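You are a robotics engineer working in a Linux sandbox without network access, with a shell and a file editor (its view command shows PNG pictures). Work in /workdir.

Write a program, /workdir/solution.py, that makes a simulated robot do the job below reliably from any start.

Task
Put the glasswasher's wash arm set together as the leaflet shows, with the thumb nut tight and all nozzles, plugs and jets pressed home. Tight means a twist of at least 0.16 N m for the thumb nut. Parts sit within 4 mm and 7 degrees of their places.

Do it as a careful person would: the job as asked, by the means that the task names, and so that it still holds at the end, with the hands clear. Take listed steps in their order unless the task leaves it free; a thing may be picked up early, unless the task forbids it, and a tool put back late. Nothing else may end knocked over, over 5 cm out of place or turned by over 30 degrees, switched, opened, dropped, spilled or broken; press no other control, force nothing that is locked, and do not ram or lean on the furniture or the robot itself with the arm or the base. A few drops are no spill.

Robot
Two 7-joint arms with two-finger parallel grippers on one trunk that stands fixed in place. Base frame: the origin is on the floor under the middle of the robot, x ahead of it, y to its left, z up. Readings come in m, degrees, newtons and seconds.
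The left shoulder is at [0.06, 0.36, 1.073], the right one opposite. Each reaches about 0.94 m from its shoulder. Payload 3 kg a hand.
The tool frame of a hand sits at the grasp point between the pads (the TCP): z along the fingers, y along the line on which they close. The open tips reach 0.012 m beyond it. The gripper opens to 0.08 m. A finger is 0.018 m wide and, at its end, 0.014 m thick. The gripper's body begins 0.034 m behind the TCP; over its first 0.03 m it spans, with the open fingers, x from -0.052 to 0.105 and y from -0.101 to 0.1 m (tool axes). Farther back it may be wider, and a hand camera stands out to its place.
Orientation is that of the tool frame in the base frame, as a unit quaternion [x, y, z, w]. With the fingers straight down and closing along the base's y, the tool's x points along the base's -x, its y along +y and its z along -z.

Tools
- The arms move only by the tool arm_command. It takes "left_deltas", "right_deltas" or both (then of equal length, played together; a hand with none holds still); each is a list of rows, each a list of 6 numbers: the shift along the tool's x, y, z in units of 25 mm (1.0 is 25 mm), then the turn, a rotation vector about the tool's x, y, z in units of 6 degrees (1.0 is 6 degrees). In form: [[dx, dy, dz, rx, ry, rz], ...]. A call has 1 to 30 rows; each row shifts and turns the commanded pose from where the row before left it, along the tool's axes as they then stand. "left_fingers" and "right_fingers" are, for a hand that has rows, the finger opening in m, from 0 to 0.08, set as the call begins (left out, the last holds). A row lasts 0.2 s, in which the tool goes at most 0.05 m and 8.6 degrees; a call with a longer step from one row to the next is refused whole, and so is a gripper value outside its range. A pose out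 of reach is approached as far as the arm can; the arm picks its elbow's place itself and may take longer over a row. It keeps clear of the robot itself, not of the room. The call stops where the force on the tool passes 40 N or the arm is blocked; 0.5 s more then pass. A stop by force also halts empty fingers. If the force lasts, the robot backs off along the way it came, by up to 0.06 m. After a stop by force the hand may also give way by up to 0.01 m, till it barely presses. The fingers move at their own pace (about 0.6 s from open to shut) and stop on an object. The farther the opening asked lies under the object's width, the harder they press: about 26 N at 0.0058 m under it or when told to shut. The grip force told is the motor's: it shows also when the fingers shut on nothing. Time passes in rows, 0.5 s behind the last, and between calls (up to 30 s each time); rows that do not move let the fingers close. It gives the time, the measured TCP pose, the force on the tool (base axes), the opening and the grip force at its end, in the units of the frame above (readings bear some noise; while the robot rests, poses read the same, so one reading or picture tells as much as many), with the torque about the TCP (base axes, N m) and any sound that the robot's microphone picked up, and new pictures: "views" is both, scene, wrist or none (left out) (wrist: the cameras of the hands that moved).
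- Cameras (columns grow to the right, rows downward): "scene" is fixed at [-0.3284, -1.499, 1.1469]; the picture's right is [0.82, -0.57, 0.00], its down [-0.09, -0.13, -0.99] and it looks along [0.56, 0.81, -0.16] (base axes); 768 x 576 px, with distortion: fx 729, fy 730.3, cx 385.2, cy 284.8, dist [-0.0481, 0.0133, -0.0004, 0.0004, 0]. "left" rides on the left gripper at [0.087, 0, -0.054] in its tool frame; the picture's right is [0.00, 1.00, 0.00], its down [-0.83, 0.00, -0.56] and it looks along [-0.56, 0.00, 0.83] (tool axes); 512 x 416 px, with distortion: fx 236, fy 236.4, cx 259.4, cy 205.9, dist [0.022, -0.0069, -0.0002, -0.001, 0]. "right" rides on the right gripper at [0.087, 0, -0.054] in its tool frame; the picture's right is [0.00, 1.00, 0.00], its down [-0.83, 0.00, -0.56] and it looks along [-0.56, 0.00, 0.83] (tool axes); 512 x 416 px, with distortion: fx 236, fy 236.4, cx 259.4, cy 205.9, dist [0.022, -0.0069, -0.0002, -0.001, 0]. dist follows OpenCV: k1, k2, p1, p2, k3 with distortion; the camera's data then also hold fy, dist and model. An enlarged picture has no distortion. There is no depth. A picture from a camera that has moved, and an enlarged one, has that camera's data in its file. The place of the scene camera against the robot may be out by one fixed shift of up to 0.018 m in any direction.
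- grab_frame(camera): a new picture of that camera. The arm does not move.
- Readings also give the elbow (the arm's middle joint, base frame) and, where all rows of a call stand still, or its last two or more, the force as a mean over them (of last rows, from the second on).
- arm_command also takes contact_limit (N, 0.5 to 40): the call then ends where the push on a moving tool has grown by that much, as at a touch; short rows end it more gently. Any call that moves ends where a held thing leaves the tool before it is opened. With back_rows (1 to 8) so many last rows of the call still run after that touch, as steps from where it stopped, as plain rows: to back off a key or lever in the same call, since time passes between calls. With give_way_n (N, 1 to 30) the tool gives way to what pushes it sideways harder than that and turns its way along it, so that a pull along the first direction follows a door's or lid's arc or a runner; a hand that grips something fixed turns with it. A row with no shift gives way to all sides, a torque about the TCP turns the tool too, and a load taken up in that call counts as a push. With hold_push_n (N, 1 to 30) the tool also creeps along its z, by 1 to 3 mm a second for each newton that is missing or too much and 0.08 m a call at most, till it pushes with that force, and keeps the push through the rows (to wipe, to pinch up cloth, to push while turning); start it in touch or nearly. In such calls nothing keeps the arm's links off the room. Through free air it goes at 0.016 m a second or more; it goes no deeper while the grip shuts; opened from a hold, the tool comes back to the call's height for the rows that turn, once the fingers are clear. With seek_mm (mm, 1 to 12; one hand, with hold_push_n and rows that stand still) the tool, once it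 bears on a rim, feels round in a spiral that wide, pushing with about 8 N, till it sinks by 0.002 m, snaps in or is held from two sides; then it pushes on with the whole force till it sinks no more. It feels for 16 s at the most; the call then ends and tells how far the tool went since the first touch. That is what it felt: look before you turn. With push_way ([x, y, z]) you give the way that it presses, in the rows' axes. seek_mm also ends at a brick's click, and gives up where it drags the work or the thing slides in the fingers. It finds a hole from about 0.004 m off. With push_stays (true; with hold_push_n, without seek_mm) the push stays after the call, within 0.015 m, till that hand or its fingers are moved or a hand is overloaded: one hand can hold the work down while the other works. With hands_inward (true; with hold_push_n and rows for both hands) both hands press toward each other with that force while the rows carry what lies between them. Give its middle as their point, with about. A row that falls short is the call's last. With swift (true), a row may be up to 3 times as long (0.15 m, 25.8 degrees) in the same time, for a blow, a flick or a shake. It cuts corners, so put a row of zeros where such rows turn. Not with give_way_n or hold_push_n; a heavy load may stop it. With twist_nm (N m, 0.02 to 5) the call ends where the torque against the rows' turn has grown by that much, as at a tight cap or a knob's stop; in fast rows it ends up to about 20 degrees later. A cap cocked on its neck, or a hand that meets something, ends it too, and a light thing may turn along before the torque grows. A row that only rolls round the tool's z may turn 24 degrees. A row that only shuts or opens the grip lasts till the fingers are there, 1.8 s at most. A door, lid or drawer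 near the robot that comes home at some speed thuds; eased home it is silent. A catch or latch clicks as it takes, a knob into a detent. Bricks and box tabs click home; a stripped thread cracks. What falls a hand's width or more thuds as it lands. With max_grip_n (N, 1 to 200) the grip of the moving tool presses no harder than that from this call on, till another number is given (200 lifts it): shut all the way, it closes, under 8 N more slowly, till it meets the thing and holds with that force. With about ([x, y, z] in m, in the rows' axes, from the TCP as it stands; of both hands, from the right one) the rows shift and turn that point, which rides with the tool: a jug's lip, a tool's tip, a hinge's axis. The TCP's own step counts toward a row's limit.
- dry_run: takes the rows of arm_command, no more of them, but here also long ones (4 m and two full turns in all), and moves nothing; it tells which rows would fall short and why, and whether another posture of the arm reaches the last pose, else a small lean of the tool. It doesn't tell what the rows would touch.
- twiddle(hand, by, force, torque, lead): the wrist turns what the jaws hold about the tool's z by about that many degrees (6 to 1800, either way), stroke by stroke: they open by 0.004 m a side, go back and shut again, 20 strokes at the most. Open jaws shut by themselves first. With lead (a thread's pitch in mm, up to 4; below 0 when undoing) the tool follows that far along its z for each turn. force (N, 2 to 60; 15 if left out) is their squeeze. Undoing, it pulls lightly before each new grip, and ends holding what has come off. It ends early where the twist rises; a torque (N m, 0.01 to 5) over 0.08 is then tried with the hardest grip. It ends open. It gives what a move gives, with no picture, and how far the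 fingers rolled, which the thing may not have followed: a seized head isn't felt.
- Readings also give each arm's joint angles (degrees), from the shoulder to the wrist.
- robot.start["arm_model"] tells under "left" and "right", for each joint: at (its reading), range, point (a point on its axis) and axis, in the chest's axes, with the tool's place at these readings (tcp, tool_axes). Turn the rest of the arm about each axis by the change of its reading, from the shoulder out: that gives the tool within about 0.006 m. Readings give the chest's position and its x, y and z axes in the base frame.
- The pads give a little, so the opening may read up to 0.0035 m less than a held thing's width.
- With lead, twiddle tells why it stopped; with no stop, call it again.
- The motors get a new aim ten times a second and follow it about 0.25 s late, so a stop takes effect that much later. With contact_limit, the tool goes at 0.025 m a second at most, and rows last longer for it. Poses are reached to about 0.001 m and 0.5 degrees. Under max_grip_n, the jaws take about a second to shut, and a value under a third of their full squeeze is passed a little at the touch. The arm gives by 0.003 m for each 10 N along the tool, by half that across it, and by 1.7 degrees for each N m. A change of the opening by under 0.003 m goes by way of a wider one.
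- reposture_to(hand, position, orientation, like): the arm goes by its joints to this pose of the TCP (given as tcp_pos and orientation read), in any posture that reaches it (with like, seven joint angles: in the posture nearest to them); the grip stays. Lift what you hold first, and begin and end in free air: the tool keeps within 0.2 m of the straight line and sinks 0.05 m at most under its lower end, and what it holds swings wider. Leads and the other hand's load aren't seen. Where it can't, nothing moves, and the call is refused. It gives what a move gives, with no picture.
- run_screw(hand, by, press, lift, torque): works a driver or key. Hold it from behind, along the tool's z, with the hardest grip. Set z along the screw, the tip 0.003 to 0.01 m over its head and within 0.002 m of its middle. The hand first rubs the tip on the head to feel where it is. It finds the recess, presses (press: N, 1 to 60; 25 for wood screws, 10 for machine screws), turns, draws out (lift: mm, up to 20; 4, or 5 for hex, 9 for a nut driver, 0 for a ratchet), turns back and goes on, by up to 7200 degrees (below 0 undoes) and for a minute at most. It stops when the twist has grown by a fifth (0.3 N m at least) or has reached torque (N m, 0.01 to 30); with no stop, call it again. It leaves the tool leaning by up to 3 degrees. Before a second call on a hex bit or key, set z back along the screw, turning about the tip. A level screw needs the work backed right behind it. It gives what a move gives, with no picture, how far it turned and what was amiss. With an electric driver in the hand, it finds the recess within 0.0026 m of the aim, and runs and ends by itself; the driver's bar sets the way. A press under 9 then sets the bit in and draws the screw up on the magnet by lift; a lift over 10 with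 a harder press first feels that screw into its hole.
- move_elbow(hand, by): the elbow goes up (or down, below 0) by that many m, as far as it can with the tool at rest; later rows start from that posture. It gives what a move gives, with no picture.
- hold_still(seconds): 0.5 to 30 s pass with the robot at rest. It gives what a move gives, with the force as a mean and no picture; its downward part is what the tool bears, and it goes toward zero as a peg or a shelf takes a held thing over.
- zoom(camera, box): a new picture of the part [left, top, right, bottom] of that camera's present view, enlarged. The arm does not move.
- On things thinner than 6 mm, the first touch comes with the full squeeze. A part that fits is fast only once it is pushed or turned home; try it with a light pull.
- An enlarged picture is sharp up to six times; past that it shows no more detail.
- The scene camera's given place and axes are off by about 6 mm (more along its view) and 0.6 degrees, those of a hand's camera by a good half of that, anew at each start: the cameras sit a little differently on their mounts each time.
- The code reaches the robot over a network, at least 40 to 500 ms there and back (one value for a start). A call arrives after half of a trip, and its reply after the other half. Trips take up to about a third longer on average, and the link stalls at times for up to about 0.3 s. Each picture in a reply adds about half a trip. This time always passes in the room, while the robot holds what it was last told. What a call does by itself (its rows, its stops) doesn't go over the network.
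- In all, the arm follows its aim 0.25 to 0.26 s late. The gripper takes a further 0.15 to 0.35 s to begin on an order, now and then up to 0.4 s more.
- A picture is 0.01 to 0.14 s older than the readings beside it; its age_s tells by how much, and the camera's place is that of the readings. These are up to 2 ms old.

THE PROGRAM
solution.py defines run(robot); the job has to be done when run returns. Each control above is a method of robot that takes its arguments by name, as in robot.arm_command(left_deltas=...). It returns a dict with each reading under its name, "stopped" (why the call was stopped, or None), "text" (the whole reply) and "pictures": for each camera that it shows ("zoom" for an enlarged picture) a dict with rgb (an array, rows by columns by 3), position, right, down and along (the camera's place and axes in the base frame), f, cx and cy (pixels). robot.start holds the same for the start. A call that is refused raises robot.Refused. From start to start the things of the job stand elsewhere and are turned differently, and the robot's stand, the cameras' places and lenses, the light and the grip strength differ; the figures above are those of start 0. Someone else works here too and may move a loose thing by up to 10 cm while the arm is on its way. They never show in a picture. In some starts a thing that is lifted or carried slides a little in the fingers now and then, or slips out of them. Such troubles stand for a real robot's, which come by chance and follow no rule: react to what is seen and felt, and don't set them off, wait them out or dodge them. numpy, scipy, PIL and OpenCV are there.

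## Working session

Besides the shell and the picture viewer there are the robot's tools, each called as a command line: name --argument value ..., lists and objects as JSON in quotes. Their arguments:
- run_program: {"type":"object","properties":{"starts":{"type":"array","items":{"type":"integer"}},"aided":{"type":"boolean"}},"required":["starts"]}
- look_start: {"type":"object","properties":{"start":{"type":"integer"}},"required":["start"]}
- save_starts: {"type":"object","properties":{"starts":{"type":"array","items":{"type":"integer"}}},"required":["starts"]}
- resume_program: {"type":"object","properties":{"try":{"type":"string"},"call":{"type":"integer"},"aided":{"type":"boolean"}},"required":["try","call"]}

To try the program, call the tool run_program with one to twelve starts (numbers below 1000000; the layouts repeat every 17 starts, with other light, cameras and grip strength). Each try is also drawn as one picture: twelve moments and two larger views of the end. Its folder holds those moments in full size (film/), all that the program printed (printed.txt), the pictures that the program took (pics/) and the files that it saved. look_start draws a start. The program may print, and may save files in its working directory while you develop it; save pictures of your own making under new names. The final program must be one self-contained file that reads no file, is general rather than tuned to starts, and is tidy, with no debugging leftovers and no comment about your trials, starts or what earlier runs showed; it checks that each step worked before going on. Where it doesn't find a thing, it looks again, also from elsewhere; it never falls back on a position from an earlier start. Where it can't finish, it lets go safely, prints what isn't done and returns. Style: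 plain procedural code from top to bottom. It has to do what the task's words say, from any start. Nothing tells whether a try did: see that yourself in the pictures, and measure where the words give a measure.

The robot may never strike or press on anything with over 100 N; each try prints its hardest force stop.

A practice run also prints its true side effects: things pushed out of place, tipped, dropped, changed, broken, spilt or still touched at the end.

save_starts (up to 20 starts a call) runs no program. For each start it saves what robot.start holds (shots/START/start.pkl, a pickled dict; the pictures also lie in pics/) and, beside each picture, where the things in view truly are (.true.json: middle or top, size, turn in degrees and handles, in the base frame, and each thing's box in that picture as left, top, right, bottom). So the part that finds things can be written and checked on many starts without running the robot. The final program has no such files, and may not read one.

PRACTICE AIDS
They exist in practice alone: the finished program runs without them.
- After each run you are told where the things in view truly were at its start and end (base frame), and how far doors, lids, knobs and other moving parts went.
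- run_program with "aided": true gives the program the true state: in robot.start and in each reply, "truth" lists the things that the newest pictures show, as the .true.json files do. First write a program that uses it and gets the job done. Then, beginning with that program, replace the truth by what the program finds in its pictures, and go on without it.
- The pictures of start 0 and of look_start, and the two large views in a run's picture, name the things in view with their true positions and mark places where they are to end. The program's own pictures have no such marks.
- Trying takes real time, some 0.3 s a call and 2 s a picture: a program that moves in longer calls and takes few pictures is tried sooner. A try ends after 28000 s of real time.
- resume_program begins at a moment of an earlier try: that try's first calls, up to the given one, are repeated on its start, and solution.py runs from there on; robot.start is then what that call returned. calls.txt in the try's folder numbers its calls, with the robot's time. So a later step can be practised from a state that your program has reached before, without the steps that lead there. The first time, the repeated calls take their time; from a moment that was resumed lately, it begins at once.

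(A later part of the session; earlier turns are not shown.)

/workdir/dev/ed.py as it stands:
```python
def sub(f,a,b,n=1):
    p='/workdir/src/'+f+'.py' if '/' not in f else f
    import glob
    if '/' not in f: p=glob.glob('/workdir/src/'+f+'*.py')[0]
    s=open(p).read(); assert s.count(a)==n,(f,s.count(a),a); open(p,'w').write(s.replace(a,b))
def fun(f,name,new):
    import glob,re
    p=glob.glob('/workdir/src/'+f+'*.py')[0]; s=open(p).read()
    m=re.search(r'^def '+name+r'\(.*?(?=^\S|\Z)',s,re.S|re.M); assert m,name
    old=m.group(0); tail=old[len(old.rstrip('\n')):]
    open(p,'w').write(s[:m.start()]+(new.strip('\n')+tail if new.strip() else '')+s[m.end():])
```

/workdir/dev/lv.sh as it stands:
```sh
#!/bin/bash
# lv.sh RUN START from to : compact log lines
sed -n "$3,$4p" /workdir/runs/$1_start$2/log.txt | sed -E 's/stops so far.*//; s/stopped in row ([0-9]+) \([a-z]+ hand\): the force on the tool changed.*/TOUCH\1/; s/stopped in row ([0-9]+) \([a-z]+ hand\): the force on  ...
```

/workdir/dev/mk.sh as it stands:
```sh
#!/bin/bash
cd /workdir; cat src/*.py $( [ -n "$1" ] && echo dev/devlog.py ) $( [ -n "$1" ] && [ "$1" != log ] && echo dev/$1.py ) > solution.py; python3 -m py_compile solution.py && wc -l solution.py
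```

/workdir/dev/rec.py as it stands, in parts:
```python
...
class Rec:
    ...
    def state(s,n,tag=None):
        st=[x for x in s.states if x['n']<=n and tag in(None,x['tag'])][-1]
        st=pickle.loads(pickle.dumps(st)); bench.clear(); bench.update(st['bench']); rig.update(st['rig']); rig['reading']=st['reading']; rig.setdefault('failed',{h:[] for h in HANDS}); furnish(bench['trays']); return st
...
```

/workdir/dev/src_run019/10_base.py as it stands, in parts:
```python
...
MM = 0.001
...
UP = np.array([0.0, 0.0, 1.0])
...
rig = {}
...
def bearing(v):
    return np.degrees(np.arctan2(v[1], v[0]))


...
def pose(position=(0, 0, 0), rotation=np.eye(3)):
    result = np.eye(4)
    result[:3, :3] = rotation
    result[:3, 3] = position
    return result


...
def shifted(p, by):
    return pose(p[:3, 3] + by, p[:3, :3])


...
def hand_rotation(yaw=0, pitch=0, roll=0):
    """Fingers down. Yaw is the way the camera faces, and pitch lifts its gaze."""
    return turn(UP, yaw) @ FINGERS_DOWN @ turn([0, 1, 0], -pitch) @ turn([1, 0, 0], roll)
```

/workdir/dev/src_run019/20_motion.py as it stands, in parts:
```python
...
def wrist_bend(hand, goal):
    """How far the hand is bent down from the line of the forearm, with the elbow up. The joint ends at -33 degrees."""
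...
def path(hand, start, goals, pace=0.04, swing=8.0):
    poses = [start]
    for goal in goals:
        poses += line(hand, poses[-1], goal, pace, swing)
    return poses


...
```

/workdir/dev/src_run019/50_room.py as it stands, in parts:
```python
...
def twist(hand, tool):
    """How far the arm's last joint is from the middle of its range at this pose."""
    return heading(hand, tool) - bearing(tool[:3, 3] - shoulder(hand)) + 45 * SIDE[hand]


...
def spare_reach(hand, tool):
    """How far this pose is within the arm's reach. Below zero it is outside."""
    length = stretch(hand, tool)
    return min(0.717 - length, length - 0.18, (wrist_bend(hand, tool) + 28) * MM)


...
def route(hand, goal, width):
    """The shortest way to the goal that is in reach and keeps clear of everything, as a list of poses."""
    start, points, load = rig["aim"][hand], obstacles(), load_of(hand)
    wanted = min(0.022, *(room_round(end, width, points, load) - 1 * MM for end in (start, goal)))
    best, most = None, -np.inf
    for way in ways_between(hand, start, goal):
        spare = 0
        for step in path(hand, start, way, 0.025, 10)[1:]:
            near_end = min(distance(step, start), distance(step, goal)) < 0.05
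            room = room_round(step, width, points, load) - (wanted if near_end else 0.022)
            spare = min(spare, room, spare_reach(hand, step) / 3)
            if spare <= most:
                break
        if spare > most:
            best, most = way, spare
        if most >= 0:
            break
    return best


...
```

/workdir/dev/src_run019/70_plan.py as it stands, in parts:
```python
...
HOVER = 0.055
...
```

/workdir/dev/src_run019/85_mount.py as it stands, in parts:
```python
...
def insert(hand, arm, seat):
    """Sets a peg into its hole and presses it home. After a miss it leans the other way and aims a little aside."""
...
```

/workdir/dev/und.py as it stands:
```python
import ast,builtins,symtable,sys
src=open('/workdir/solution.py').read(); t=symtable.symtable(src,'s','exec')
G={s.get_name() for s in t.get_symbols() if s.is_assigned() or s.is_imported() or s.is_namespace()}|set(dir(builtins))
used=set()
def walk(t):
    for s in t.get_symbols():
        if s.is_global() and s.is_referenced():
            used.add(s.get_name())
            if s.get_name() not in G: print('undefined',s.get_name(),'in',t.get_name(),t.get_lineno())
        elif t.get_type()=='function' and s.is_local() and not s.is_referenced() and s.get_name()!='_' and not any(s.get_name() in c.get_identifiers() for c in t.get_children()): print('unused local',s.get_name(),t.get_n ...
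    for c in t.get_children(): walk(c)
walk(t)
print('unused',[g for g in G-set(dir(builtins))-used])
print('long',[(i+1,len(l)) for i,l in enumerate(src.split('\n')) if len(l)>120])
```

```bash
cd /workdir; cat > dev/flip.py <<'E'
import re,glob,sys
for run in sys.argv[1:]:
  for f in sorted(glob.glob(f'/workdir/runs/{run}_*/log.txt')):
    was={}; ctx=''
    for n,l in enumerate(open(f),1):
        s=l.strip()
        if s.startswith('> '): ctx=s[:30]
        if s.startswith(('> unwind','REFUSED')): print(f[14:25],n,s[:40])
        if s.startswith('#'):
            for h,q in re.findall(r'\| ([lr]) p.*? q(\[.*?\])',s):
                q=eval(q); fl=abs(q[4])>110
                if fl!=was.get(h,(False,))[0]: print(f[14:25],n,h,'FLIP' if fl else 'back',was[h][1],'->',q,ctx)
                was[h]=(fl,q)
            if 'out of reach' in s: print(f[14:25],n,'oor')
E
python3 dev/flip.py 017 018 019 | grep -v "start75.*\(oor\|REFUSED\|unwind\)" | sed 's/, /,/g' | cut -c1-150
```

```text
017_start38 106 > unwind right
017_start38 641 > unwind left
017_start38 645 > unwind right
017_start39 915 > unwind right
017_start39 1096 > unwind left
017_start39 1208 > unwind right
017_start41 302 > unwind left
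017_start41 644 > unwind right
017_start41 1342 > unwind right
017_start42 1123 oor
017_start42 1124 > unwind right
017_start42 1410 > unwind right
017_start50 216 > unwind right
017_start50 310 > unwind left
018_start55 112 > unwind right
018_start55 912 > unwind left
018_start56 680 > unwind right
018_start56 1058 > unwind left
018_start67 305 > unwind right
018_start67 538 > unwind left
019_start68 338 > unwind right
019_start72 94 > unwind right
019_start72 295 > unwind right
019_start72 842 > unwind left
019_start72 846 > unwind right
019_start75 601 l FLIP [-3,14,-18,145,49,45,-152] -> [33,37,-29,123,160,-30,-63] > take left <nozzle [454.0,46
019_start78 393 > unwind right
019_start79 626 > unwind left
019_start79 908 > unwind left
019_start80 138 > unwind right
019_start80 303 > unwind right
019_start80 367 > unwind right
019_start80 446 > unwind left
019_start80 1046 > unwind right
019_start80 1321 r FLIP [65,18,-3,149,83,-20,-31] -> [57,17,3,140,112,-21,-64] > peg_over_hole right <rinse a
019_start80 1325 r back [57,17,3,140,112,-21,-64] -> [80,18,-16,151,77,-21,-20] > peg_over_hole right <rinse a
019_start80 1334 r FLIP [76,20,-13,153,66,-23,-9] -> [58,20,1,137,118,-20,-68] > dip_in right P[389.6,-76.5,
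019_start80 1336 r back [64,21,-5,139,111,-18,-60] -> [72,22,-12,141,105,-15,-52] > dip_in right P[389.6,-76.5,
019_start80 1350 r FLIP [78,23,-17,142,102,-13,-47] -> [53,16,5,136,122,-23,-74] > let_go right 0.05 0.006
019_start80 1356 oor
019_start80 1357 > unwind right
019_start80 1358 oor
019_start80 1359 r back [-18,19,23,138,164,-33,-174] -> [-10,-50,-12,160,-9,69,-14] > unwind right
019_start80 1524 > unwind right
019_start83 470 > unwind right
```

```bash
cd /workdir/dev; cat > a.py <<'E'
from rec import *
R=Rec('019','75'); st=R.state(335,'take'); hand='left'
goal=shifted(pose([.454,.4388,.7604],hand_rotation(90,27)),HOVER*UP); print(goal[:3,2],bearing(goal[:3,0]))
for g in (hand_rotation(90,27),hand_rotation(-90,-27)): print(g[:,2],bearing(g[:,0]))
way=route(hand,goal,0.024); print(len(way))
print([round(wrist_bend(hand,p)) for p in path(hand,rig['aim'][hand],way,0.025,10)], [round(twist(hand,p)) for p in path(hand,rig['aim'][hand],way,0.025,10)])
print(rig['aim'][hand].round(2))
E
python3 a.py; cd ..; dev/lv.sh 019 75 585 595 q | grep -v "fit " | cut -c1-170
```

```text
[ 0.     0.454 -0.891] -90.00000000000001
[ 0.     0.454 -0.891] -90.00000000000001
[-0.     0.454 -0.891] 90.00000000000001
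3
[32, 34, 37, 30, 22, 14, 6, -3, -10, -17, -22, -26, -27, -26, -23, -18, -12, -5, 3, 10, 18, 15, 13] [-58, -58, -58, -48, -38, -28, -18, -8, 3, 13, 23, 33, 43, 53, 63, 73, 83, 93, 103, 114, 124, 124, 124]
[[-0.    1.    0.    0.45]
 [ 0.87  0.   -0.5   0.45]
 [-0.5   0.   -0.87  0.82]
 [ 0.    0.    0.    1.  ]]
  #326 n=2 | l p[528.8,-110.9,784.0] F[-0.5,0.1,-0.1] w23.7 g0.0 q[58,42,-12,106,-87,26,-49] 
  #327 n=5 cl=5 | l p[529.5,-110.2,761.1] F[0.1,0.4,-0.8] w23.7 g0.0 q[58,46,-12,104,-89,25,-46] 
  #328 n=1 fingers=0.0 | l p[529.4,-110.2,761.1] F[-0.1,-0.9,0.5] w13.5 g30.7 q[59,46,-12,104,-89,26,-45] 
  #330 n=4 | l p[528.3,-110.9,795.8] F[0.4,0.8,-0.1] w13.5 g30.8 q[60,41,-13,107,-86,26,-49] 
 < best_spin ((inf,None,None),0) 0.0s
 > put_down left
  < best_resting_place (P[453.9,451.5,760.0]z[0,-0.5,-0.866]y90.0,P[454.0,461.1,751.9]z[-0.002,-1.0,0.0]y-0.1) 2.0s
  #331 n=20 | l p[450.9,452.4,800.0] F[-0.9,-0.2,-0.5] w13.5 g31.3 q[-2,17,-17,144,52,44,-155] 
  #332 n=4 cl=6 | l p[451.5,452.0,767.0] F[0.9,-0.2,-0.6] w13.5 g31.2 q[-4,23,-15,142,57,42,-160] 
  #333 n=11 cl=2.5 | l p[452.0,452.2,759.2] F[-0.4,0.1,0.0] w13.5 g30.7 q[-4,25,-14,141,58,42,-161] TOUCH10
```

```bash
cd /workdir; cat > dev/a.py <<'E'
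import sys; sys.path.insert(0,'/workdir/dev')
from ed import *
sub('50','''    """The shortest way to the goal that is in reach and keeps clear of everything, as a list of poses."""
''','''    """The shortest way to the goal that is in reach, keeps clear of everything and does not flip the wrist over."""
''')
sub('50','''    best, most = None, -np.inf
''','''    least_bend = min(10, *(wrist_bend(hand, end) - 4 for end in (start, goal)))
    best, most = None, -np.inf
''')
sub('50','''spare = min(spare, room, spare_reach(hand, step) / 3)''','''spare = min(spare, room, spare_reach(hand, step) / 3, (wrist_bend(hand, step) - least_bend) * MM / 4)''')
E
python3 dev/a.py; dev/mk.sh log; cd dev; cat > a.py <<'E'
from rec import *
R=Rec('019','75'); st=R.state(335,'take'); hand='left'
goal=shifted(pose([.454,.4388,.7604],hand_rotation(90,27)),HOVER*UP)
t=time.time(); way=route(hand,goal,0.024); print(len(way),time.time()-t)
print([round(wrist_bend(hand,p)) for p in path(hand,rig['aim'][hand],way,0.025,10)])
E
python3 a.py; cd ..; dev/lv.sh 019 72 150 235 | grep -v "fit_side\|^ *<[a-z ]* \[" | cut -c1-160
```

```text
2557 solution.py
3 0.9177441596984863
[32, 27, 23, 19, 16, 16, 16, 16, 16, 16, 16, 16, 16, 16, 16, 16, 16, 16, 16, 15, 15, 15, 15, 13, 12, 13]
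  #102 n=14 | l p[573.2,-100.3,869.4] F[-0.3,-0.4,-2.1] w32.0 g38.8 
  fit sees_hub hub v[28] s=0.69 d[1.0,2.5,0.0] r[0,0.0,0.0] 
  fit look_with_load wash arm v[29] s=0.84 d[0,0,0] r[0.0,0.0,0] 
  fit sight_spindle spindle v[29] s=0.76 d[1.1,2.5,0.0] r[0,0.0,0.0] 
  #105 n=3 | l p[618.2,-84.0,865.5] F[0.6,-0.4,-2.3] w32.0 g39.1 
  #106 n=2 | l p[619.5,-83.2,863.0] F[-1.5,0.4,-1.9] w32.0 g39.3 
  #107 n=2 | l p[619.6,-83.7,857.6] F[-0.1,0.5,-2.2] w32.0 g38.8 
  fit look_with_load wash arm v[30] s=0.85 d[0,0.0,0.0] r[0,0,0.0] 
  #109 n=2 | l p[619.0,-85.2,852.5] F[1.3,-0.2,-1.8] w32.0 g39.0 
  > work_past left P[608.0,-42.2,782.2]z[0.0,0.0,1.0]y105.0 0.8192
   #110 n=19 cl=4 | l p[619.6,-84.9,835.7] F[-0.3,-0.5,0.6] w32.0 g39.0 TOUCH18
   #111 n=8 cl=4 | l p[619.7,-83.8,836.3] F[-0.5,-0.4,0.6] w32.0 g38.2 TOUCH5
   #112 n=9 cl=4 | l p[620.8,-83.4,835.4] F[0.5,-0.6,-1.5] w32.0 g38.7 TOUCH3
   #113 n=18 cl=4 | l p[621.0,-84.0,837.4] F[-0.5,-0.5,1.1] w32.0 g39.1 TOUCH14
   #114 n=11 cl=4 | l p[620.8,-83.9,837.9] F[0.1,-0.1,0.6] w32.0 g38.6 TOUCH7
   #115 n=11 cl=4 | l p[621.4,-82.2,836.8] F[0.9,-1.0,-0.6] w32.0 g39.0 TOUCH3
   #116 n=18 cl=4 | l p[618.9,-84.4,832.7] F[0.5,0.8,-1.6] w32.0 g39.7 
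  < work_past P[606.9,-40.9,782.2]z[0.0,0.0,1.0]y105.0 0.2s
  #117 n=13 cl=9 | l p[618.7,-84.0,799.2] F[3.4,-1.8,1.1] w32.0 g38.8 
  > let_go left 0.07
   #118 n=2 fingers=0.041 | l p[618.6,-83.4,797.6] F[0.7,0.1,-0.1] w40.9 g0.1 
   #119 n=15 cl=6 | l p[619.7,-84.7,868.2] F[1.4,-0.2,0.2] w40.9 g0.2 
  > height_over_seat left wash arm P[606.9,-44.7,782.2]z[0.0,0.0,1.0]y105.0
   fit height_over_seat wash arm v[31] s=0.86 d[0.2,2.2,-0.4] r[-0.6,0.3,0.5] 
  < height_over_seat -0.0004 0.3s
> add_part rinse arm 1
 < best_spin ((inf,None,None),0) 0.0s
 < best_spin ((0.0902,left,P[518.4,248.8,763.9]z[0.008,-0.139,-0.99]y-176.7),0) 0.1s
 > take left <rinse arm [518.6,244.4,749.8]> P[518.4,248.8,763.9]z[0.008,-0.139,-0.99]y-176.7
  #121 n=12 fingers=0.0341 | l p[513.7,245.0,819.7] F[0.1,1.0,0.4] w33.7 g0.1 
  > examine <rinse arm [518.6,244.4,749.8]> (v32)
   fit examine_arm rinse arm v[32] s=0.99 d[-0.2,-0.6,0.8] r[-2.6,-0.2,0.0] 
  < examine True 0.2s
  #123 n=2 | l p[518.8,248.2,794.0] F[0.0,-0.1,0.8] w33.7 g0.0 
  #124 n=2 | l p[518.2,248.5,788.6] F[-0.2,0.5,0.2] w33.7 g0.0 
  #125 n=6 cl=5 | l p[518.3,249.5,765.3] F[-1.0,-0.4,-0.3] w33.7 g0.2 
  > examine <rinse arm [518.4,243.7,750.6]> (v32,v33)
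   fit examine_arm rinse arm v[32,33] s=0.98 d[-0.1,-0.1,0.4] r[-0.8,0.0,0] 
  < examine True 0.4s
  #127 n=1 fingers=0.0 | l p[518.2,249.4,765.0] F[0.3,-0.6,-0.5] w25.2 g38.4 
  fit close_on rinse arm v[34] s=0.96 d[-0.1,-0.1,-0.1] r[1.4,0.1,-0.2] 
  #129 n=4 | l p[517.6,249.5,801.1] F[0.3,-0.6,-2.1] w25.2 g39.2 
 < best_spin ((inf,None,None),0) 0.0s
 > put_down left
  < best_resting_place (P[554.9,200.2,763.2]z[0.001,-0.002,-1.0]y120.0,P[554.5,200.3,744.2]z[0,0,1.0]y-60.2) 0.7s
  #130 n=9 | l p[555.2,199.9,804.1] F[0.2,-1.3,0.0] w0.0 g30.2 
  !! TROUBLE put_down the rinse arm has slipped out of the fingers
> withdraw
 #131 n=6 cl=12 | l p[555.2,200.1,804.3] F[0.5,-0.1,0.8] w0.0 g31.1 stopped in row 1 (left hand): the held thing left the tool; the commanded pose is now the me
> survey
 #132 n=10 | l p[542.6,152.7,1153.6] F[0.0,-0.1,0.1] w0.0 g30.4 
 #133 n=7 | r p[543.2,-455.7,1153.0] F[0.7,0.6,0.7] w36.7 g0.1 
 #138 n=8 | l p[523.8,-99.4,1152.3] F[-0.2,0.2,0.1] w0.0 g29.9 
 #143 n=8 | l p[543.3,155.3,1154.1] F[-0.4,-0.7,0.8] w0.0 g30.6 
 #148 n=8 | r p[522.7,-200.9,1151.3] F[0.4,-0.1,-0.5] w36.7 g0.0 
 #153 n=8 | r p[541.1,-456.5,1154.4] F[0.2,-1.1,0.2] w36.7 g0.0 
 > follow_tray v35
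  fit follow_tray other v[35] s=0.96 d[0.1,0.2,0.0] r[0,0.0,0] 
  fit follow_tray other v[35] s=0.96 d[-0.8,-0.1,0.0] r[0,0.0,0] 
 < follow_tray P[554.6,205.3,740.2]z[0.0,0.0,1.0]y0.0 0.5s
 > follow_tray v37
  fit follow_tray other v[37] s=0.87 d[0.2,0.9,0.0] r[0,0,-0.4] 
  fit follow_tray other v[37] s=0.88 d[-0.1,0.3,0.0] r[0,0,-0.4] 
 < follow_tray P[553.7,-404.6,740.2]z[0.0,0,1.0]y-0.1 0.5s
 < recognise None 23.2s
> add_part rinse arm 1
 > measure_hub
```

```bash
cd /workdir && ls && wc src/* && python3 dev/und.py | grep -v "unused local"; cat dev/mk.sh; diff -r src dev/src_run019
```

```text
__pycache__
dev
mosaic.py
pics
runs
shots
solution.py
src
start0
   104    300   2341 src/10_base.py
   134    697   5510 src/20_motion.py
   103    567   5139 src/30_camera.py
    86    745   5037 src/35_shapes.py
   187   1293   9815 src/40_fit.py
   315   1796  13639 src/50_room.py
   234   1467  11272 src/60_find.py
   228   1397  11077 src/65_survey.py
   314   2319  16106 src/70_plan.py
   273   1793  14047 src/80_handle.py
   488   2870  22385 src/85_mount.py
  2466  15244 116368 total
unused []
long [(380, 124), (391, 123), (394, 132), (576, 125), (1275, 124), (1317, 122), (1518, 122), (1959, 124), (2472, 152), (2491, 130), (2493, 152), (2496, 225), (2503, 133), (2504, 193), (2516, 192), (2520, 123), (2524, 163), (2526, 207), (2528, 247), (2538, 122), (2542, 125), (2547, 322), (2548, 207), (2557, 215)]
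#!/bin/bash
cd /workdir; cat src/*.py $( [ -n "$1" ] && echo dev/devlog.py ) $( [ -n "$1" ] && [ "$1" != log ] && echo dev/$1.py ) > solution.py; python3 -m py_compile solution.py && wc -l solution.py
diff -r src/50_room.py dev/src_run019/50_room.py
254c254
<     """The shortest way to the goal that is in reach, keeps clear of everything and does not flip the wrist over."""
---
>     """The shortest way to the goal that is in reach and keeps clear of everything, as a list of poses."""
257d256
<     least_bend = min(10, *(wrist_bend(hand, end) - 4 for end in (start, goal)))
264c263
<             spare = min(spare, room, spare_reach(hand, step) / 3, (wrist_bend(hand, step) - least_bend) * MM / 4)
---
>             spare = min(spare, room, spare_reach(hand, step) / 3)
```

```bash
cd /workdir && cat src/85*
```

```text
# ---------------------------------------------------------------- putting parts on the spindle

def tool_for(thing, place, lift=0.0):
    """The tool pose that holds the load this far above a place."""
    return shifted(place, lift * UP) @ inverse(thing["in hand"])


def sees_hub(hand):
    """Whether the hand's camera plainly shows the hub where it should be."""
    hub = things_of("hub")[0]
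    view = look(hand, apply(hub["place"], circle(0.075, 0.012)), 6 * MM)
    return fit(SHAPES["hub"], hub["place"], [view], (3, 3, 0), 0, blockers=others_near(hub))[1] > 0.47


def sight_spindle(hand, base, seat):
    """Looks at the hand's load and the spindle together. Returns the load's seat as that picture has it."""
    hub = things_of("hub")[0]
    in_saddle = base["kind"] == "wash arm"
    spindle = apply(hub["place"], [0.06 * UP, SPINDLE_TOP * UP])
    view = look_with_load(hand, spindle, 0.03 if in_saddle else 8 * MM)
    start = pose([*seat[:2, 3], hub["place"][2, 3]])
    place, support = fit(SHAPES["spindle"], start, [view], (5, 5, 0), 0, blockers=others_near(hub))
    if support < 0.4 or distance(place, hub["place"]) > 5 * MM:
        raise Trouble("the hub is not where it was")
    yaw = bearing(base["place"][:3, 0])
    spun = bearing(follow_arm(base, view)[:3, 0]) - yaw if in_saddle else 0
    return pose([*place[:2, 3], seat[2, 3]], turn(UP, spun) @ seat[:3, :3])


def over_spindle(hand, base, seat):
    """Brings the hand's load just above the spindle's tip. Returns its seat as the camera has it."""
    thing = load_of(hand)
    clear = bench["table"] + SPINDLE_TOP - seat[2, 3]
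    hover = tool_for(thing, seat, clear + 0.022)
    hides_spindle = thing["kind"] in ARMS or (thing["kind"] == "strainer" and angle_between(hover[:3, 2], -UP) < 20)
    aside = 0.045 * hides_spindle * hover[:3, 1] * np.sign((shoulder(hand) - hover[:3, 3]) @ hover[:3, 1])
    travel(hand, shifted(hover, aside))
    if not sees_hub(hand):
        measure_hub()
        travel(hand, shifted(hover, aside))
    seat = sight_spindle(hand, base, seat)
    ease_down(hand, tool_for(thing, seat, clear), (18, 13, 8))
    if hides_spindle:
        look_with_load(hand, [seat[:3, 3] + clear * UP])
    else:
        seat = sight_spindle(hand, base, seat)
    ease_down(hand, tool_for(thing, seat, clear), (3,))
    return seat


def work_past(hand, seat, shoulder_height):
    """Eases the load down past a shoulder of the spindle, feeling round for the place where it sinks deepest.

    Returns its seat as that was felt.
    """
    thing = load_of(hand)
    lowest, middle = np.inf, seat
    for offset in (0 * UP, *(1.5 * MM * level(yaw) for yaw in (0, 120, 240, 180, 300, 60))):
        felt, height = shifted(middle, offset), shoulder_height + 6 * MM
        for twist_by in (0, 0, 7):
            heights = np.arange(height, shoulder_height - 4 * MM, -0.6 * MM) - seat[2, 3]
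            twists = twist_by * np.sin(np.linspace(0, np.pi * (len(heights) // 4), len(heights)))
            tools = [tool_for(thing, felt @ pose(rotation=turn(UP, a)), z) for z, a in zip(heights, twists)]
            if move(hand, *tools, pace=4 * MM, contact_limit=4):
                felt = pose([*(held_place(hand)[:2, 3] + force(hand)[:2] * 0.12 * MM), seat[2, 3]], seat[:3, :3])
            check_hold(hand)
            height = held_place(hand)[2, 3]
            if height < shoulder_height - 0.8 * MM:
                return felt
        lowest, middle = min((lowest, middle), (height, felt), key=first)
    raise Trouble(f"the {thing['kind']} caught on the spindle")


def slide_down(hand, seat):
    """Lowers the load along the spindle, as far as the hand can go with it."""
    thing = load_of(hand)
    lift = release_lift(thing, seat)
    shoulder_height = bench["table"] + (BOSS_SHOULDER if thing["kind"] == "strainer" else SPINDLE_SHOULDER)
    if seat[2, 3] + lift < shoulder_height - 4 * MM:
        seat = work_past(hand, seat, shoulder_height)
    for _ in range(4):
        goal = tool_for(thing, seat, lift or -0.5 * MM)
        move(hand, goal, pace=3 * MM, rest=1, contact_limit=9)
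        check_hold(hand)
        if tcp(hand)[2, 3] < goal[2, 3] + 3 * MM:
            return
        seat = pose([*held_place(hand)[:2, 3], seat[2, 3]], seat[:3, :3])


def height_over_seat(hand, kind, seat):
    """How far above its seat a part sits on the spindle, or None if it is not to be seen there."""
    rises = np.arange(0, bench["table"] + SPINDLE_TOP - seat[2, 3], 6 * MM)
    view = look(hand, [outline_points(kind, shifted(seat, rise * UP)) for rise in rises], 0.012)
    blockers, tilt = others_near({"place": seat}), (2, 2, 8 * (kind in ARMS))
    fits = []
    for rise in rises:
        fits.append(fit(SHAPES[kind], shifted(seat, rise * UP), [view], (1.5, 1.5, 3), tilt, seat[:3, :3], blockers))
        if fits[0][1] > 0.7:
            break
    place, support = max(fits, key=second)
    return (place - seat)[2, 3] if support > 0.5 else None


def slide_on(hand, base, seat):
    """Puts the strainer, a ring or an arm on the spindle. One that slips on the way may have landed there, too."""
    thing = load_of(hand)
    kind = thing["kind"]
    try:
        aim = over_spindle(hand, base, seat)
        seat = pose(seat[:3, 3], aim[:3, :3])
        slide_down(hand, aim)
    except Trouble:
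        if load_of(hand):
            raise
    let_go(hand, 0.07)
    forget(thing)
    rise = height_over_seat(hand, kind, seat)
    if rise is None or rise > 3.5 * MM:
        yaw = bearing(seat[:3, 3] - shoulder(hand)) - 45 * SIDE[hand]
        travel(hand, pose(things_of("hub")[0]["place"][:3, 3] + 0.15 * UP, hand_rotation(yaw)), 0.08)
        rise = height_over_seat(hand, kind, seat)
    if rise is None:
        raise Trouble(f"the {kind} is not on the spindle")
    if rise < 3.5 * MM:
        bench["things"].append({"kind": kind, "place": seat, "on": base, "home": True})
    else:
        bench["things"].append({"kind": kind, "place": shifted(seat, rise * UP), "askew": True})


def start_nut(hand, base, seat):
    """Sets the thumb nut on the spindle and turns it until its thread has caught."""
    nut = load_of(hand)
    aim = over_spindle(hand, base, seat)
    if not fit_to_mount(nut):
        raise Trouble("the thumb nut has turned in the fingers")
    axis = [float(v) for v in nut["in hand"][:3, 3]]
    move(hand, tool_for(nut, aim, 4 * MM), pace=1.5 * MM, rest=1, contact_limit=3)
    call("arm_command", **{hand + "_deltas": [[0, 0, 0, 0, 0, NUT_START_TURN / 90]] * 15}, hold_push_n=4, about=axis)
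    rig["aim"][hand] = tcp(hand)
    height = held_place(hand)[2, 3]
    if height > bench["table"] + SPINDLE_TOP - 3 * MM:
        raise Trouble("the thumb nut did not find the spindle")
    nut.update(on=base, place=pose([*seat[:2, 3], max(height, seat[2, 3])]))
    let_go(hand, 0.03)


def tighten_nut():
    """Runs the thumb nut down until it is tight, and feels whether its top is then as low as it should be."""
    nut, hub = mounted("nut")[0], things_of("hub")[0]
    axis = hub["place"][:3, 3]
    hand = min(HANDS, key=lambda hand: np.linalg.norm(shoulder(hand) - axis))
    rotation = hand_rotation(bearing(axis - shoulder(hand)) - 45 * SIDE[hand])
    tool = pinch(axis, rotation, nut["place"][2, 3] + 7 * MM)
    travel(hand, shifted(tool, 0.04 * UP), 0.048)
    ease_down(hand, tool, (24, 12, 0))
    if set_fingers(hand, width_of("nut") - 6 * MM) < width_of("nut") - 4 * MM:
        let_go(hand)
        lose(nut, hand)
    for _ in range(6):
        stopped = call("twiddle", hand=hand, by=1500, force=20, torque=0.25, lead=1.25)["stopped"]
        if stopped:
            break
    rig["aim"][hand] = tcp(hand)
    hub["measured"] = False
    lift_hand(hand, 0.04)
    seat = shifted(hub["place"], STACK[-1][1] * MM * UP)
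    top = pinch(axis, rotation, seat[2, 3] + bounds("nut")[1, 2])
    move(hand, shifted(top, 0.016 * UP), rest=3, fingers=0)
    rise = feel_height(hand, top, 6 * MM)
    nut["place"] = shifted(seat, rise * UP)
    if "twist" not in str(stopped) or rise > 2.5 * MM:
        raise Trouble("the thumb nut is not tight")
    nut["home"] = True


# ---------------------------------------------------------------- putting pegs into their holes

def peg_over_hole(hand, arm, expected, hole):
    """Looks at the held peg and the hole. Returns the arm's pose, and where the peg's foot is from the hole."""
    view = look_with_load(hand, [apply(expected, hole)], 0.025)
    place, support = fit(SHAPES[arm["kind"]], expected, [view], (1.5, 1, 0.7), (1, 1.5, 4), expected[:3, :3],
                         others_near(arm))
    if support > 0.42:
        note_spin(arm, place)
    foot = (view["tool"] @ load_of(hand)["in hand"])[:3, 3]
    return place, apply(inverse(place), foot) - hole


def press_in(hand):
    """Pushes down, harder if need be, until a peg snaps in, and then eases off. Returns how far the hand sank."""
    snaps, start = rig["snaps"], tcp(hand)
    for newtons in (12, 17):
        if rig["snaps"] == snaps:
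            push_down(hand, newtons)
    sank = (start - tcp(hand))[2, 3]
    push_down(hand, 2)
    return sank


def askew_poses(kind, seat):
    """The poses in which a peg may be left at a hole: on its rim, cocked in it, or lying with its head in it."""
    (stem_radius, stem), (head_radius, _) = SHAPES[kind]["profile"][2:4]
    cocked = np.degrees(np.arctan2(stem, stem_radius + head_radius))
    poses = [shifted(seat, stem * UP)]
    for yaw in range(0, 360, 30):
        heel = -stem_radius * level(yaw)
        poses.append(seat @ pose(stem * UP + heel, turn(level(yaw + 90), cocked)) @ pose(-heel))
        poses.append(seat @ pose((stem + head_radius) * UP, turn(level(yaw + 90), 82)) @ pose(-(stem + 6 * MM) * UP))
    return poses


def examine_peg(hand, peg):
    """Takes a close look at a peg that was left at its hole. Returns its pose, and whether it stands in the hole."""
    kind, arm, blockers = peg["kind"], peg["on"], others_near(peg)
    view = look(hand, outline_points(kind, peg["place"]), 0.035)
    seat = follow_arm(arm, view) @ inverse(arm["place"]) @ peg["place"]
    place, support = fit(SHAPES[kind], shifted(seat, 2 * MM * UP), [view], (1, 1, 4), 2, blockers=blockers)
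    fits = [(support + 0.08, place, True)]
    for start in askew_poses(kind, seat) if support < 0.75 else ():
        place, support = fit(SHAPES[kind], start, [view], (4, 4, 2), (10, 10, 12), blockers=blockers)
        fits.append((support, place, False))
    support, place, in_hole = max(fits, key=first)
    if support < 0.55 or colour_match(kind, place, view) < 1:
        lose(peg, hand)
    return place, in_hole


def dip_in(hand, seat, outward, side):
    """Lowers a peg leaning, so that the edge of its foot finds the hole, and rights it on the way down.

    The arm sags a little under it. The peg leans to the given side, outward or inward, if the hand has room for that.
    """
    peg, points = load_of(hand), obstacles()
    stem, sag = stem_of(peg["kind"]), np.radians(ARM_PLAY) * np.linalg.norm(outward) / MM

    def tool_at(depth, aside, lean):
        rotation = turn(np.cross(UP, outward), lean) @ seat[:3, :3]
        return tool_for(peg, pose(seat[:3, 3] + aside * MM * unit(outward), rotation), stem - depth * MM)

    for side in (side, -side, 0):
        lowest = tool_at(4, 0, 9 * side)
        if clearances(lowest, peg["grip"], points)[0] > 3 * MM and spare_reach(hand, lowest) > 0:
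            break
    move(hand, tool_at(-3, 0.4 - 2 * side, 9 * side), swing=3, rest=1)
    steps = (tool_at(min(0.5 * sag, 3), 0.4 - 2 * side, 9 * side),
             tool_at(min(0.8 * sag, 4), 0.4 + 0.5 * side, 9 * side), tool_at(min(sag + 2, 6), 0.6, 2))
    stopped = move(hand, *steps, pace=0.6 * MM, swing=1.5, contact_limit=3)
    stopped = stopped or move(hand, tool_at(stem / MM + 8, 0.6, 3), pace=1.5 * MM, contact_limit=3)
    if "passed its limit" in str(stopped):
        raise Trouble(f"the {peg['kind']} met something hard")
    push_down(hand, 4)


def went_in(hand, arm, sunk, hole):
    """Presses on a peg that stands in or squarely on its hole. Tells whether it is then deep enough to be let go."""
    peg, snaps = load_of(hand), rig["snaps"]
    deepest = -stem_of(peg["kind"]) - 4 * MM
    sunk, foot = peg_over_hole(hand, arm, sunk, hole)
    if foot[2] < deepest or np.linalg.norm(foot[:2]) > (3 if foot[2] < -1.5 * MM else 2) * MM:
        return False
    sank = press_in(hand)
    if rig["snaps"] > snaps:
        return True
    foot = peg_over_hole(hand, arm, sunk, hole)[1]
    aside = (sunk[:3, :2] @ foot[:2]) @ tcp(hand)[:3, 1]
    return (deepest < foot[2] < -4.5 * MM and np.linalg.norm(foot[:2]) < 3 * MM and abs(aside) < 1.3 * MM
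            and sank > 3.3 * MM and peg["last support"] > 0.62)


def insert(hand, arm, seat):
    """Sets a peg into its hole and presses it home. After a miss it leans the other way and aims a little aside."""
    peg = load_of(hand)
    kind, stem, snaps = peg["kind"], stem_of(peg["kind"]), rig["snaps"]
    on_arm = inverse(arm["place"]) @ seat
    hole = on_arm[:3, 3] + stem * UP
    travel(hand, tool_for(peg, seat, stem + 0.035))
    for side, depth in ((1, 0), (-1, 0), (1, 1.3), (-1, -1.3), (-1, 2.4), (1, -2.4)):
        place = track_arm(hand, arm, apply(arm["place"], hole))
        if peg["support"] < 0.45 and peg.get("moves", 0) < 3:
            raise Trouble(f"the {kind} is not in the fingers as expected")
        offset = depth * MM * level(bearing(tcp(hand)[:3, 1]) - 90)
        ease_down(hand, shifted(tool_for(peg, place @ on_arm, stem), offset), (16, 8, 4))
        place = peg_over_hole(hand, arm, place, hole)[0]
        aim = pose(apply(place, hole) - stem * UP + offset, (arm["place"] @ on_arm)[:3, :3])
        outward = (aim - place)[:3, 3] * [1, 1, 0]
        dip_in(hand, aim, outward, side)
        sunk = pose(place[:3, 3], turn(np.cross(UP, outward), ARM_PLAY) @ arm["place"][:3, :3])
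        if rig["snaps"] > snaps or went_in(hand, arm, sunk, hole):
            break
        if lift_hand(hand, 0.012, contact_limit=8) and force(hand)[2] < -4:
            break
        move(hand, tool_for(peg, aim, stem + 0.02), pace=5 * MM, rest=1)
    else:
        fail_at(hand, tool_for(peg, seat), f"the {kind} did not go into its hole")
    peg.update(on=arm, place=arm["place"] @ on_arm, home=rig["snaps"] > snaps)
    let_go(hand, 0.05, 6 * MM)


def take_back(peg, place):
    """Takes up again a peg that was left askew at its hole."""
    kind, points = peg["kind"], obstacles(but=peg)
    head, tips = apply(place, (stem_of(kind) + 6 * MM) * UP), peg["place"][2, 3] + stem_of(kind) + 2 * MM
    yaws = [yaw for yaw in YAWS if abs(place[:3, 2] @ level(yaw + 90)) < 0.2]
    tools = [pinch(head, hand_rotation(yaw, pitch), tips) for yaw in yaws for pitch in (0, -15, 15)]
    width = width_of(kind) + SPARE_OPENING
    cost, tool, hand = min(((*easiest(hand, tools, width, points), hand) for hand in HANDS), key=first)
    if not np.isfinite(cost):
        return spin_arms(35)
    travel(hand, shifted(tool, HOVER * UP), width)
    descend(hand, tool)
    forget(peg)
    peg = {"kind": kind, "place": place, "askew": True}
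    close_on(hand, peg, tool)
    bench["things"].append(peg)
    lift_hand(hand, 0.05)


def press_home(peg):
    """Presses a peg that stands in its hole with the shut fingertips, until it snaps in or is felt to be home."""
    def planner():
        crown, points = apply(peg["place"], bounds(peg["kind"])[1, 2] * UP), obstacles(but=peg)
        tools = [pinch(crown, hand_rotation(yaw), crown[2] + 3.5 * MM) for yaw in YAWS]
        return min(((*easiest(hand, tools, 0.0, points), hand) for hand in HANDS), key=first)

    (cost, tool, hand), spin = best_spin(planner)
    if spin:
        spin_arms(spin)
        cost, tool, hand = planner()
    if not np.isfinite(cost):
        raise Trouble(f"a {peg['kind']} is out of reach")
    travel(hand, shifted(tool, 0.045 * UP), 0.0)
    was, snaps = peg["place"], rig["snaps"]
    place, in_hole = examine_peg(hand, peg)
    if not in_hole:
        return take_back(peg, place)
    tool = peg["place"] @ inverse(was) @ tool
    ease_down(hand, tool, (14, 8))
    move(hand, shifted(tool, -0.014 * UP), pace=2 * MM, contact_limit=3)
    press_in(hand)
    sag = np.radians(ARM_PLAY) * distance(peg["place"], peg["on"]["place"])
    proud = (tcp(hand) - tool)[2, 3] + 3.5 * MM + sag
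    peg["home"] = rig["snaps"] > snaps or -1.5 * MM < proud < 2 * MM
    move(hand, shifted(tool, 0.04 * UP), pace=0.012, rest=1)
    if not peg["home"]:
        fail_at(hand, tool, f"a {peg['kind']} is not pressed home")


# ---------------------------------------------------------------- the job

def next_part(kind):
    """The loose part to take next: those that stand upright and near the hub come first."""
    if not loose(kind):
        if mounted("wash arm"):
            spin_arms(35)
        raise Trouble(f"no loose {kind} is to be seen")
    hub = things_of("hub")[0]["place"]
    return min(loose(kind), key=lambda thing: distance(thing["place"], hub) + (attitude(thing["place"]) != "upright"))


def fetch(thing):
    """One move toward having a thing in hand: a closer look, turning the arms away, taking it up or drawing it out."""
    if thing["kind"] in ARMS and not thing.get("inspected") and (on_its_side(thing) or thing.get("doubtful")):
        return inspect_side(thing)
    for direct in (True, False):
        (cost, hand, tool), spin = best_spin(lambda: best_grasp(thing, direct))
        if cost < (12 + 6 * thing.get("moves", 0) if direct else np.inf):
            return spin_arms(spin) if spin else take(hand, thing, tool)
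    (cost, hand, tool, way), spin = best_spin(lambda: best_drag(thing))
    if not np.isfinite(cost):
        raise Trouble(f"the {thing['kind']} cannot be gripped where it is")
    return spin_arms(spin) if spin else drag(hand, thing, tool, way)


def bring(hand):
    """One move toward fitting the hand's load. A part that cannot be fitted as it is held is laid down afresh."""
    thing = load_of(hand)
    (cost, base, seat), spin = best_spin(lambda: best_seat(hand, thing, obstacles()))
    if not np.isfinite(cost):
        put_down(hand)
    elif spin:
        spin_arms(spin)
    elif thing["kind"] in PEGS:
        insert(hand, base, seat)
    elif thing["kind"] == "nut":
        start_nut(hand, base, seat)
    else:
        slide_on(hand, base, seat)


def finished(kind):
    return [thing for thing in mounted(kind) if thing.get("home")]


def add_part(kind, count):
    """Works on until this many parts of a kind are fitted."""
    for _ in range(16):
        holding = [hand for hand in HANDS if load_of(hand)]
        unfinished = [thing for thing in mounted(kind) if not thing.get("home")]
        if len(finished(kind)) >= count:
            return
        if not any(hub.get("measured") for hub in things_of("hub")):
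            measure_hub()
        elif holding:
            bring(holding[0])
        elif not unfinished:
            fetch(next_part(kind))
        elif kind == "nut":
            tighten_nut()
        else:
            press_home(unfinished[0])
    raise Trouble(f"the {kind} could not be brought to its place")


def check_set():
    """Looks the set over from two sides. A peg or the upper ring that is not seen in its place is not done."""
    if not things_of("hub")[0].get("measured"):
        measure_hub()
    hand, outlooks = outlooks_on_hub()
    ring, pegs = mounted("ring")[-1], [peg for kind in PEGS for peg in mounted(kind)]
    close_views, matches = [], []
    for outlook in outlooks:
        travel(hand, outlook)
        close_views.append(look(hand, outline_points("ring", ring["place"]), 0.04))
        view = look_wide(hand)
        arms = {kind: follow_arm(mounted(kind)[0], view) for kind in ARMS}
        places = [arms[peg["on"]["kind"]] @ inverse(peg["on"]["place"]) @ peg["place"] for peg in pegs]
        matches.append([colour_match(peg["kind"], place, view) for peg, place in zip(pegs, places)])
    ring["home"] = fit(SHAPES["ring"], ring["place"], close_views, 2, 2, blockers=others_near(ring))[1] > 0.55
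    for peg, match in zip(pegs, np.max(matches, axis=0)):
        peg["home"] = match > 0.8


def persist(step, *arguments):
    """Does a step. After a trouble it empties the hands, looks the bench over and has another go."""
    for attempt in range(7):
        try:
            if attempt:
                withdraw()
                survey()
            return step(*arguments)
        except (Trouble, rig["robot"].Refused) as trouble:
            print(f"Trouble: {trouble}.")
    raise Trouble("too many attempts have failed")


def assemble():
    """Follows the leaflet: the stack on the spindle from the bottom up, then nozzles, plugs and jets."""
    get_ready()
    persist(survey)
    persist(feel_table)
    order = [kind for kind, _ in STACK] + [kind for kind in PEGS for _ in range(COUNTS[kind])]
    for index, kind in enumerate(order):
        persist(add_part, kind, order[:index + 1].count(kind))
    persist(check_set)
    for kind in PEGS:
        persist(add_part, kind, COUNTS[kind])


def stand_clear():
    """Leaves both hands empty and away from the work. Where no free spot is found, a load is set straight down."""
    try:
        withdraw()
    except (Trouble, rig["robot"].Refused):
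        for hand in filter(load_of, HANDS):
            move(hand, shifted(tcp(hand), (bench["table"] - tcp(hand)[2, 3]) * UP), pace=5 * MM, contact_limit=3)
            let_go(hand)
    for hand in HANDS:
        try:
            park(hand)
        except (Trouble, rig["robot"].Refused) as trouble:
            print(f"Trouble: {trouble}.")


def run(robot):
    rig.update(robot=robot, reading=robot.start, correction={}, lens={}, mount={}, white={}, snaps=0,
               failed={hand: [] for hand in HANDS})
    bench.update(things=[], surveys=0)
    call("hold_still", seconds=0.5)
    rig["aim"] = {hand: tcp(hand) for hand in HANDS}
    try:
        assemble()
    except (Trouble, robot.Refused) as trouble:
        print(f"Stopped: {trouble}.")
    left = [f"{count - len(finished(kind))} x {kind}" for kind, count in COUNTS.items()
            if kind != "hub" and len(finished(kind)) < count]
    print(f"Not fitted: {', '.join(left)}." if left else "The wash arm set is together.")
    if "table" in bench:
        stand_clear()
```

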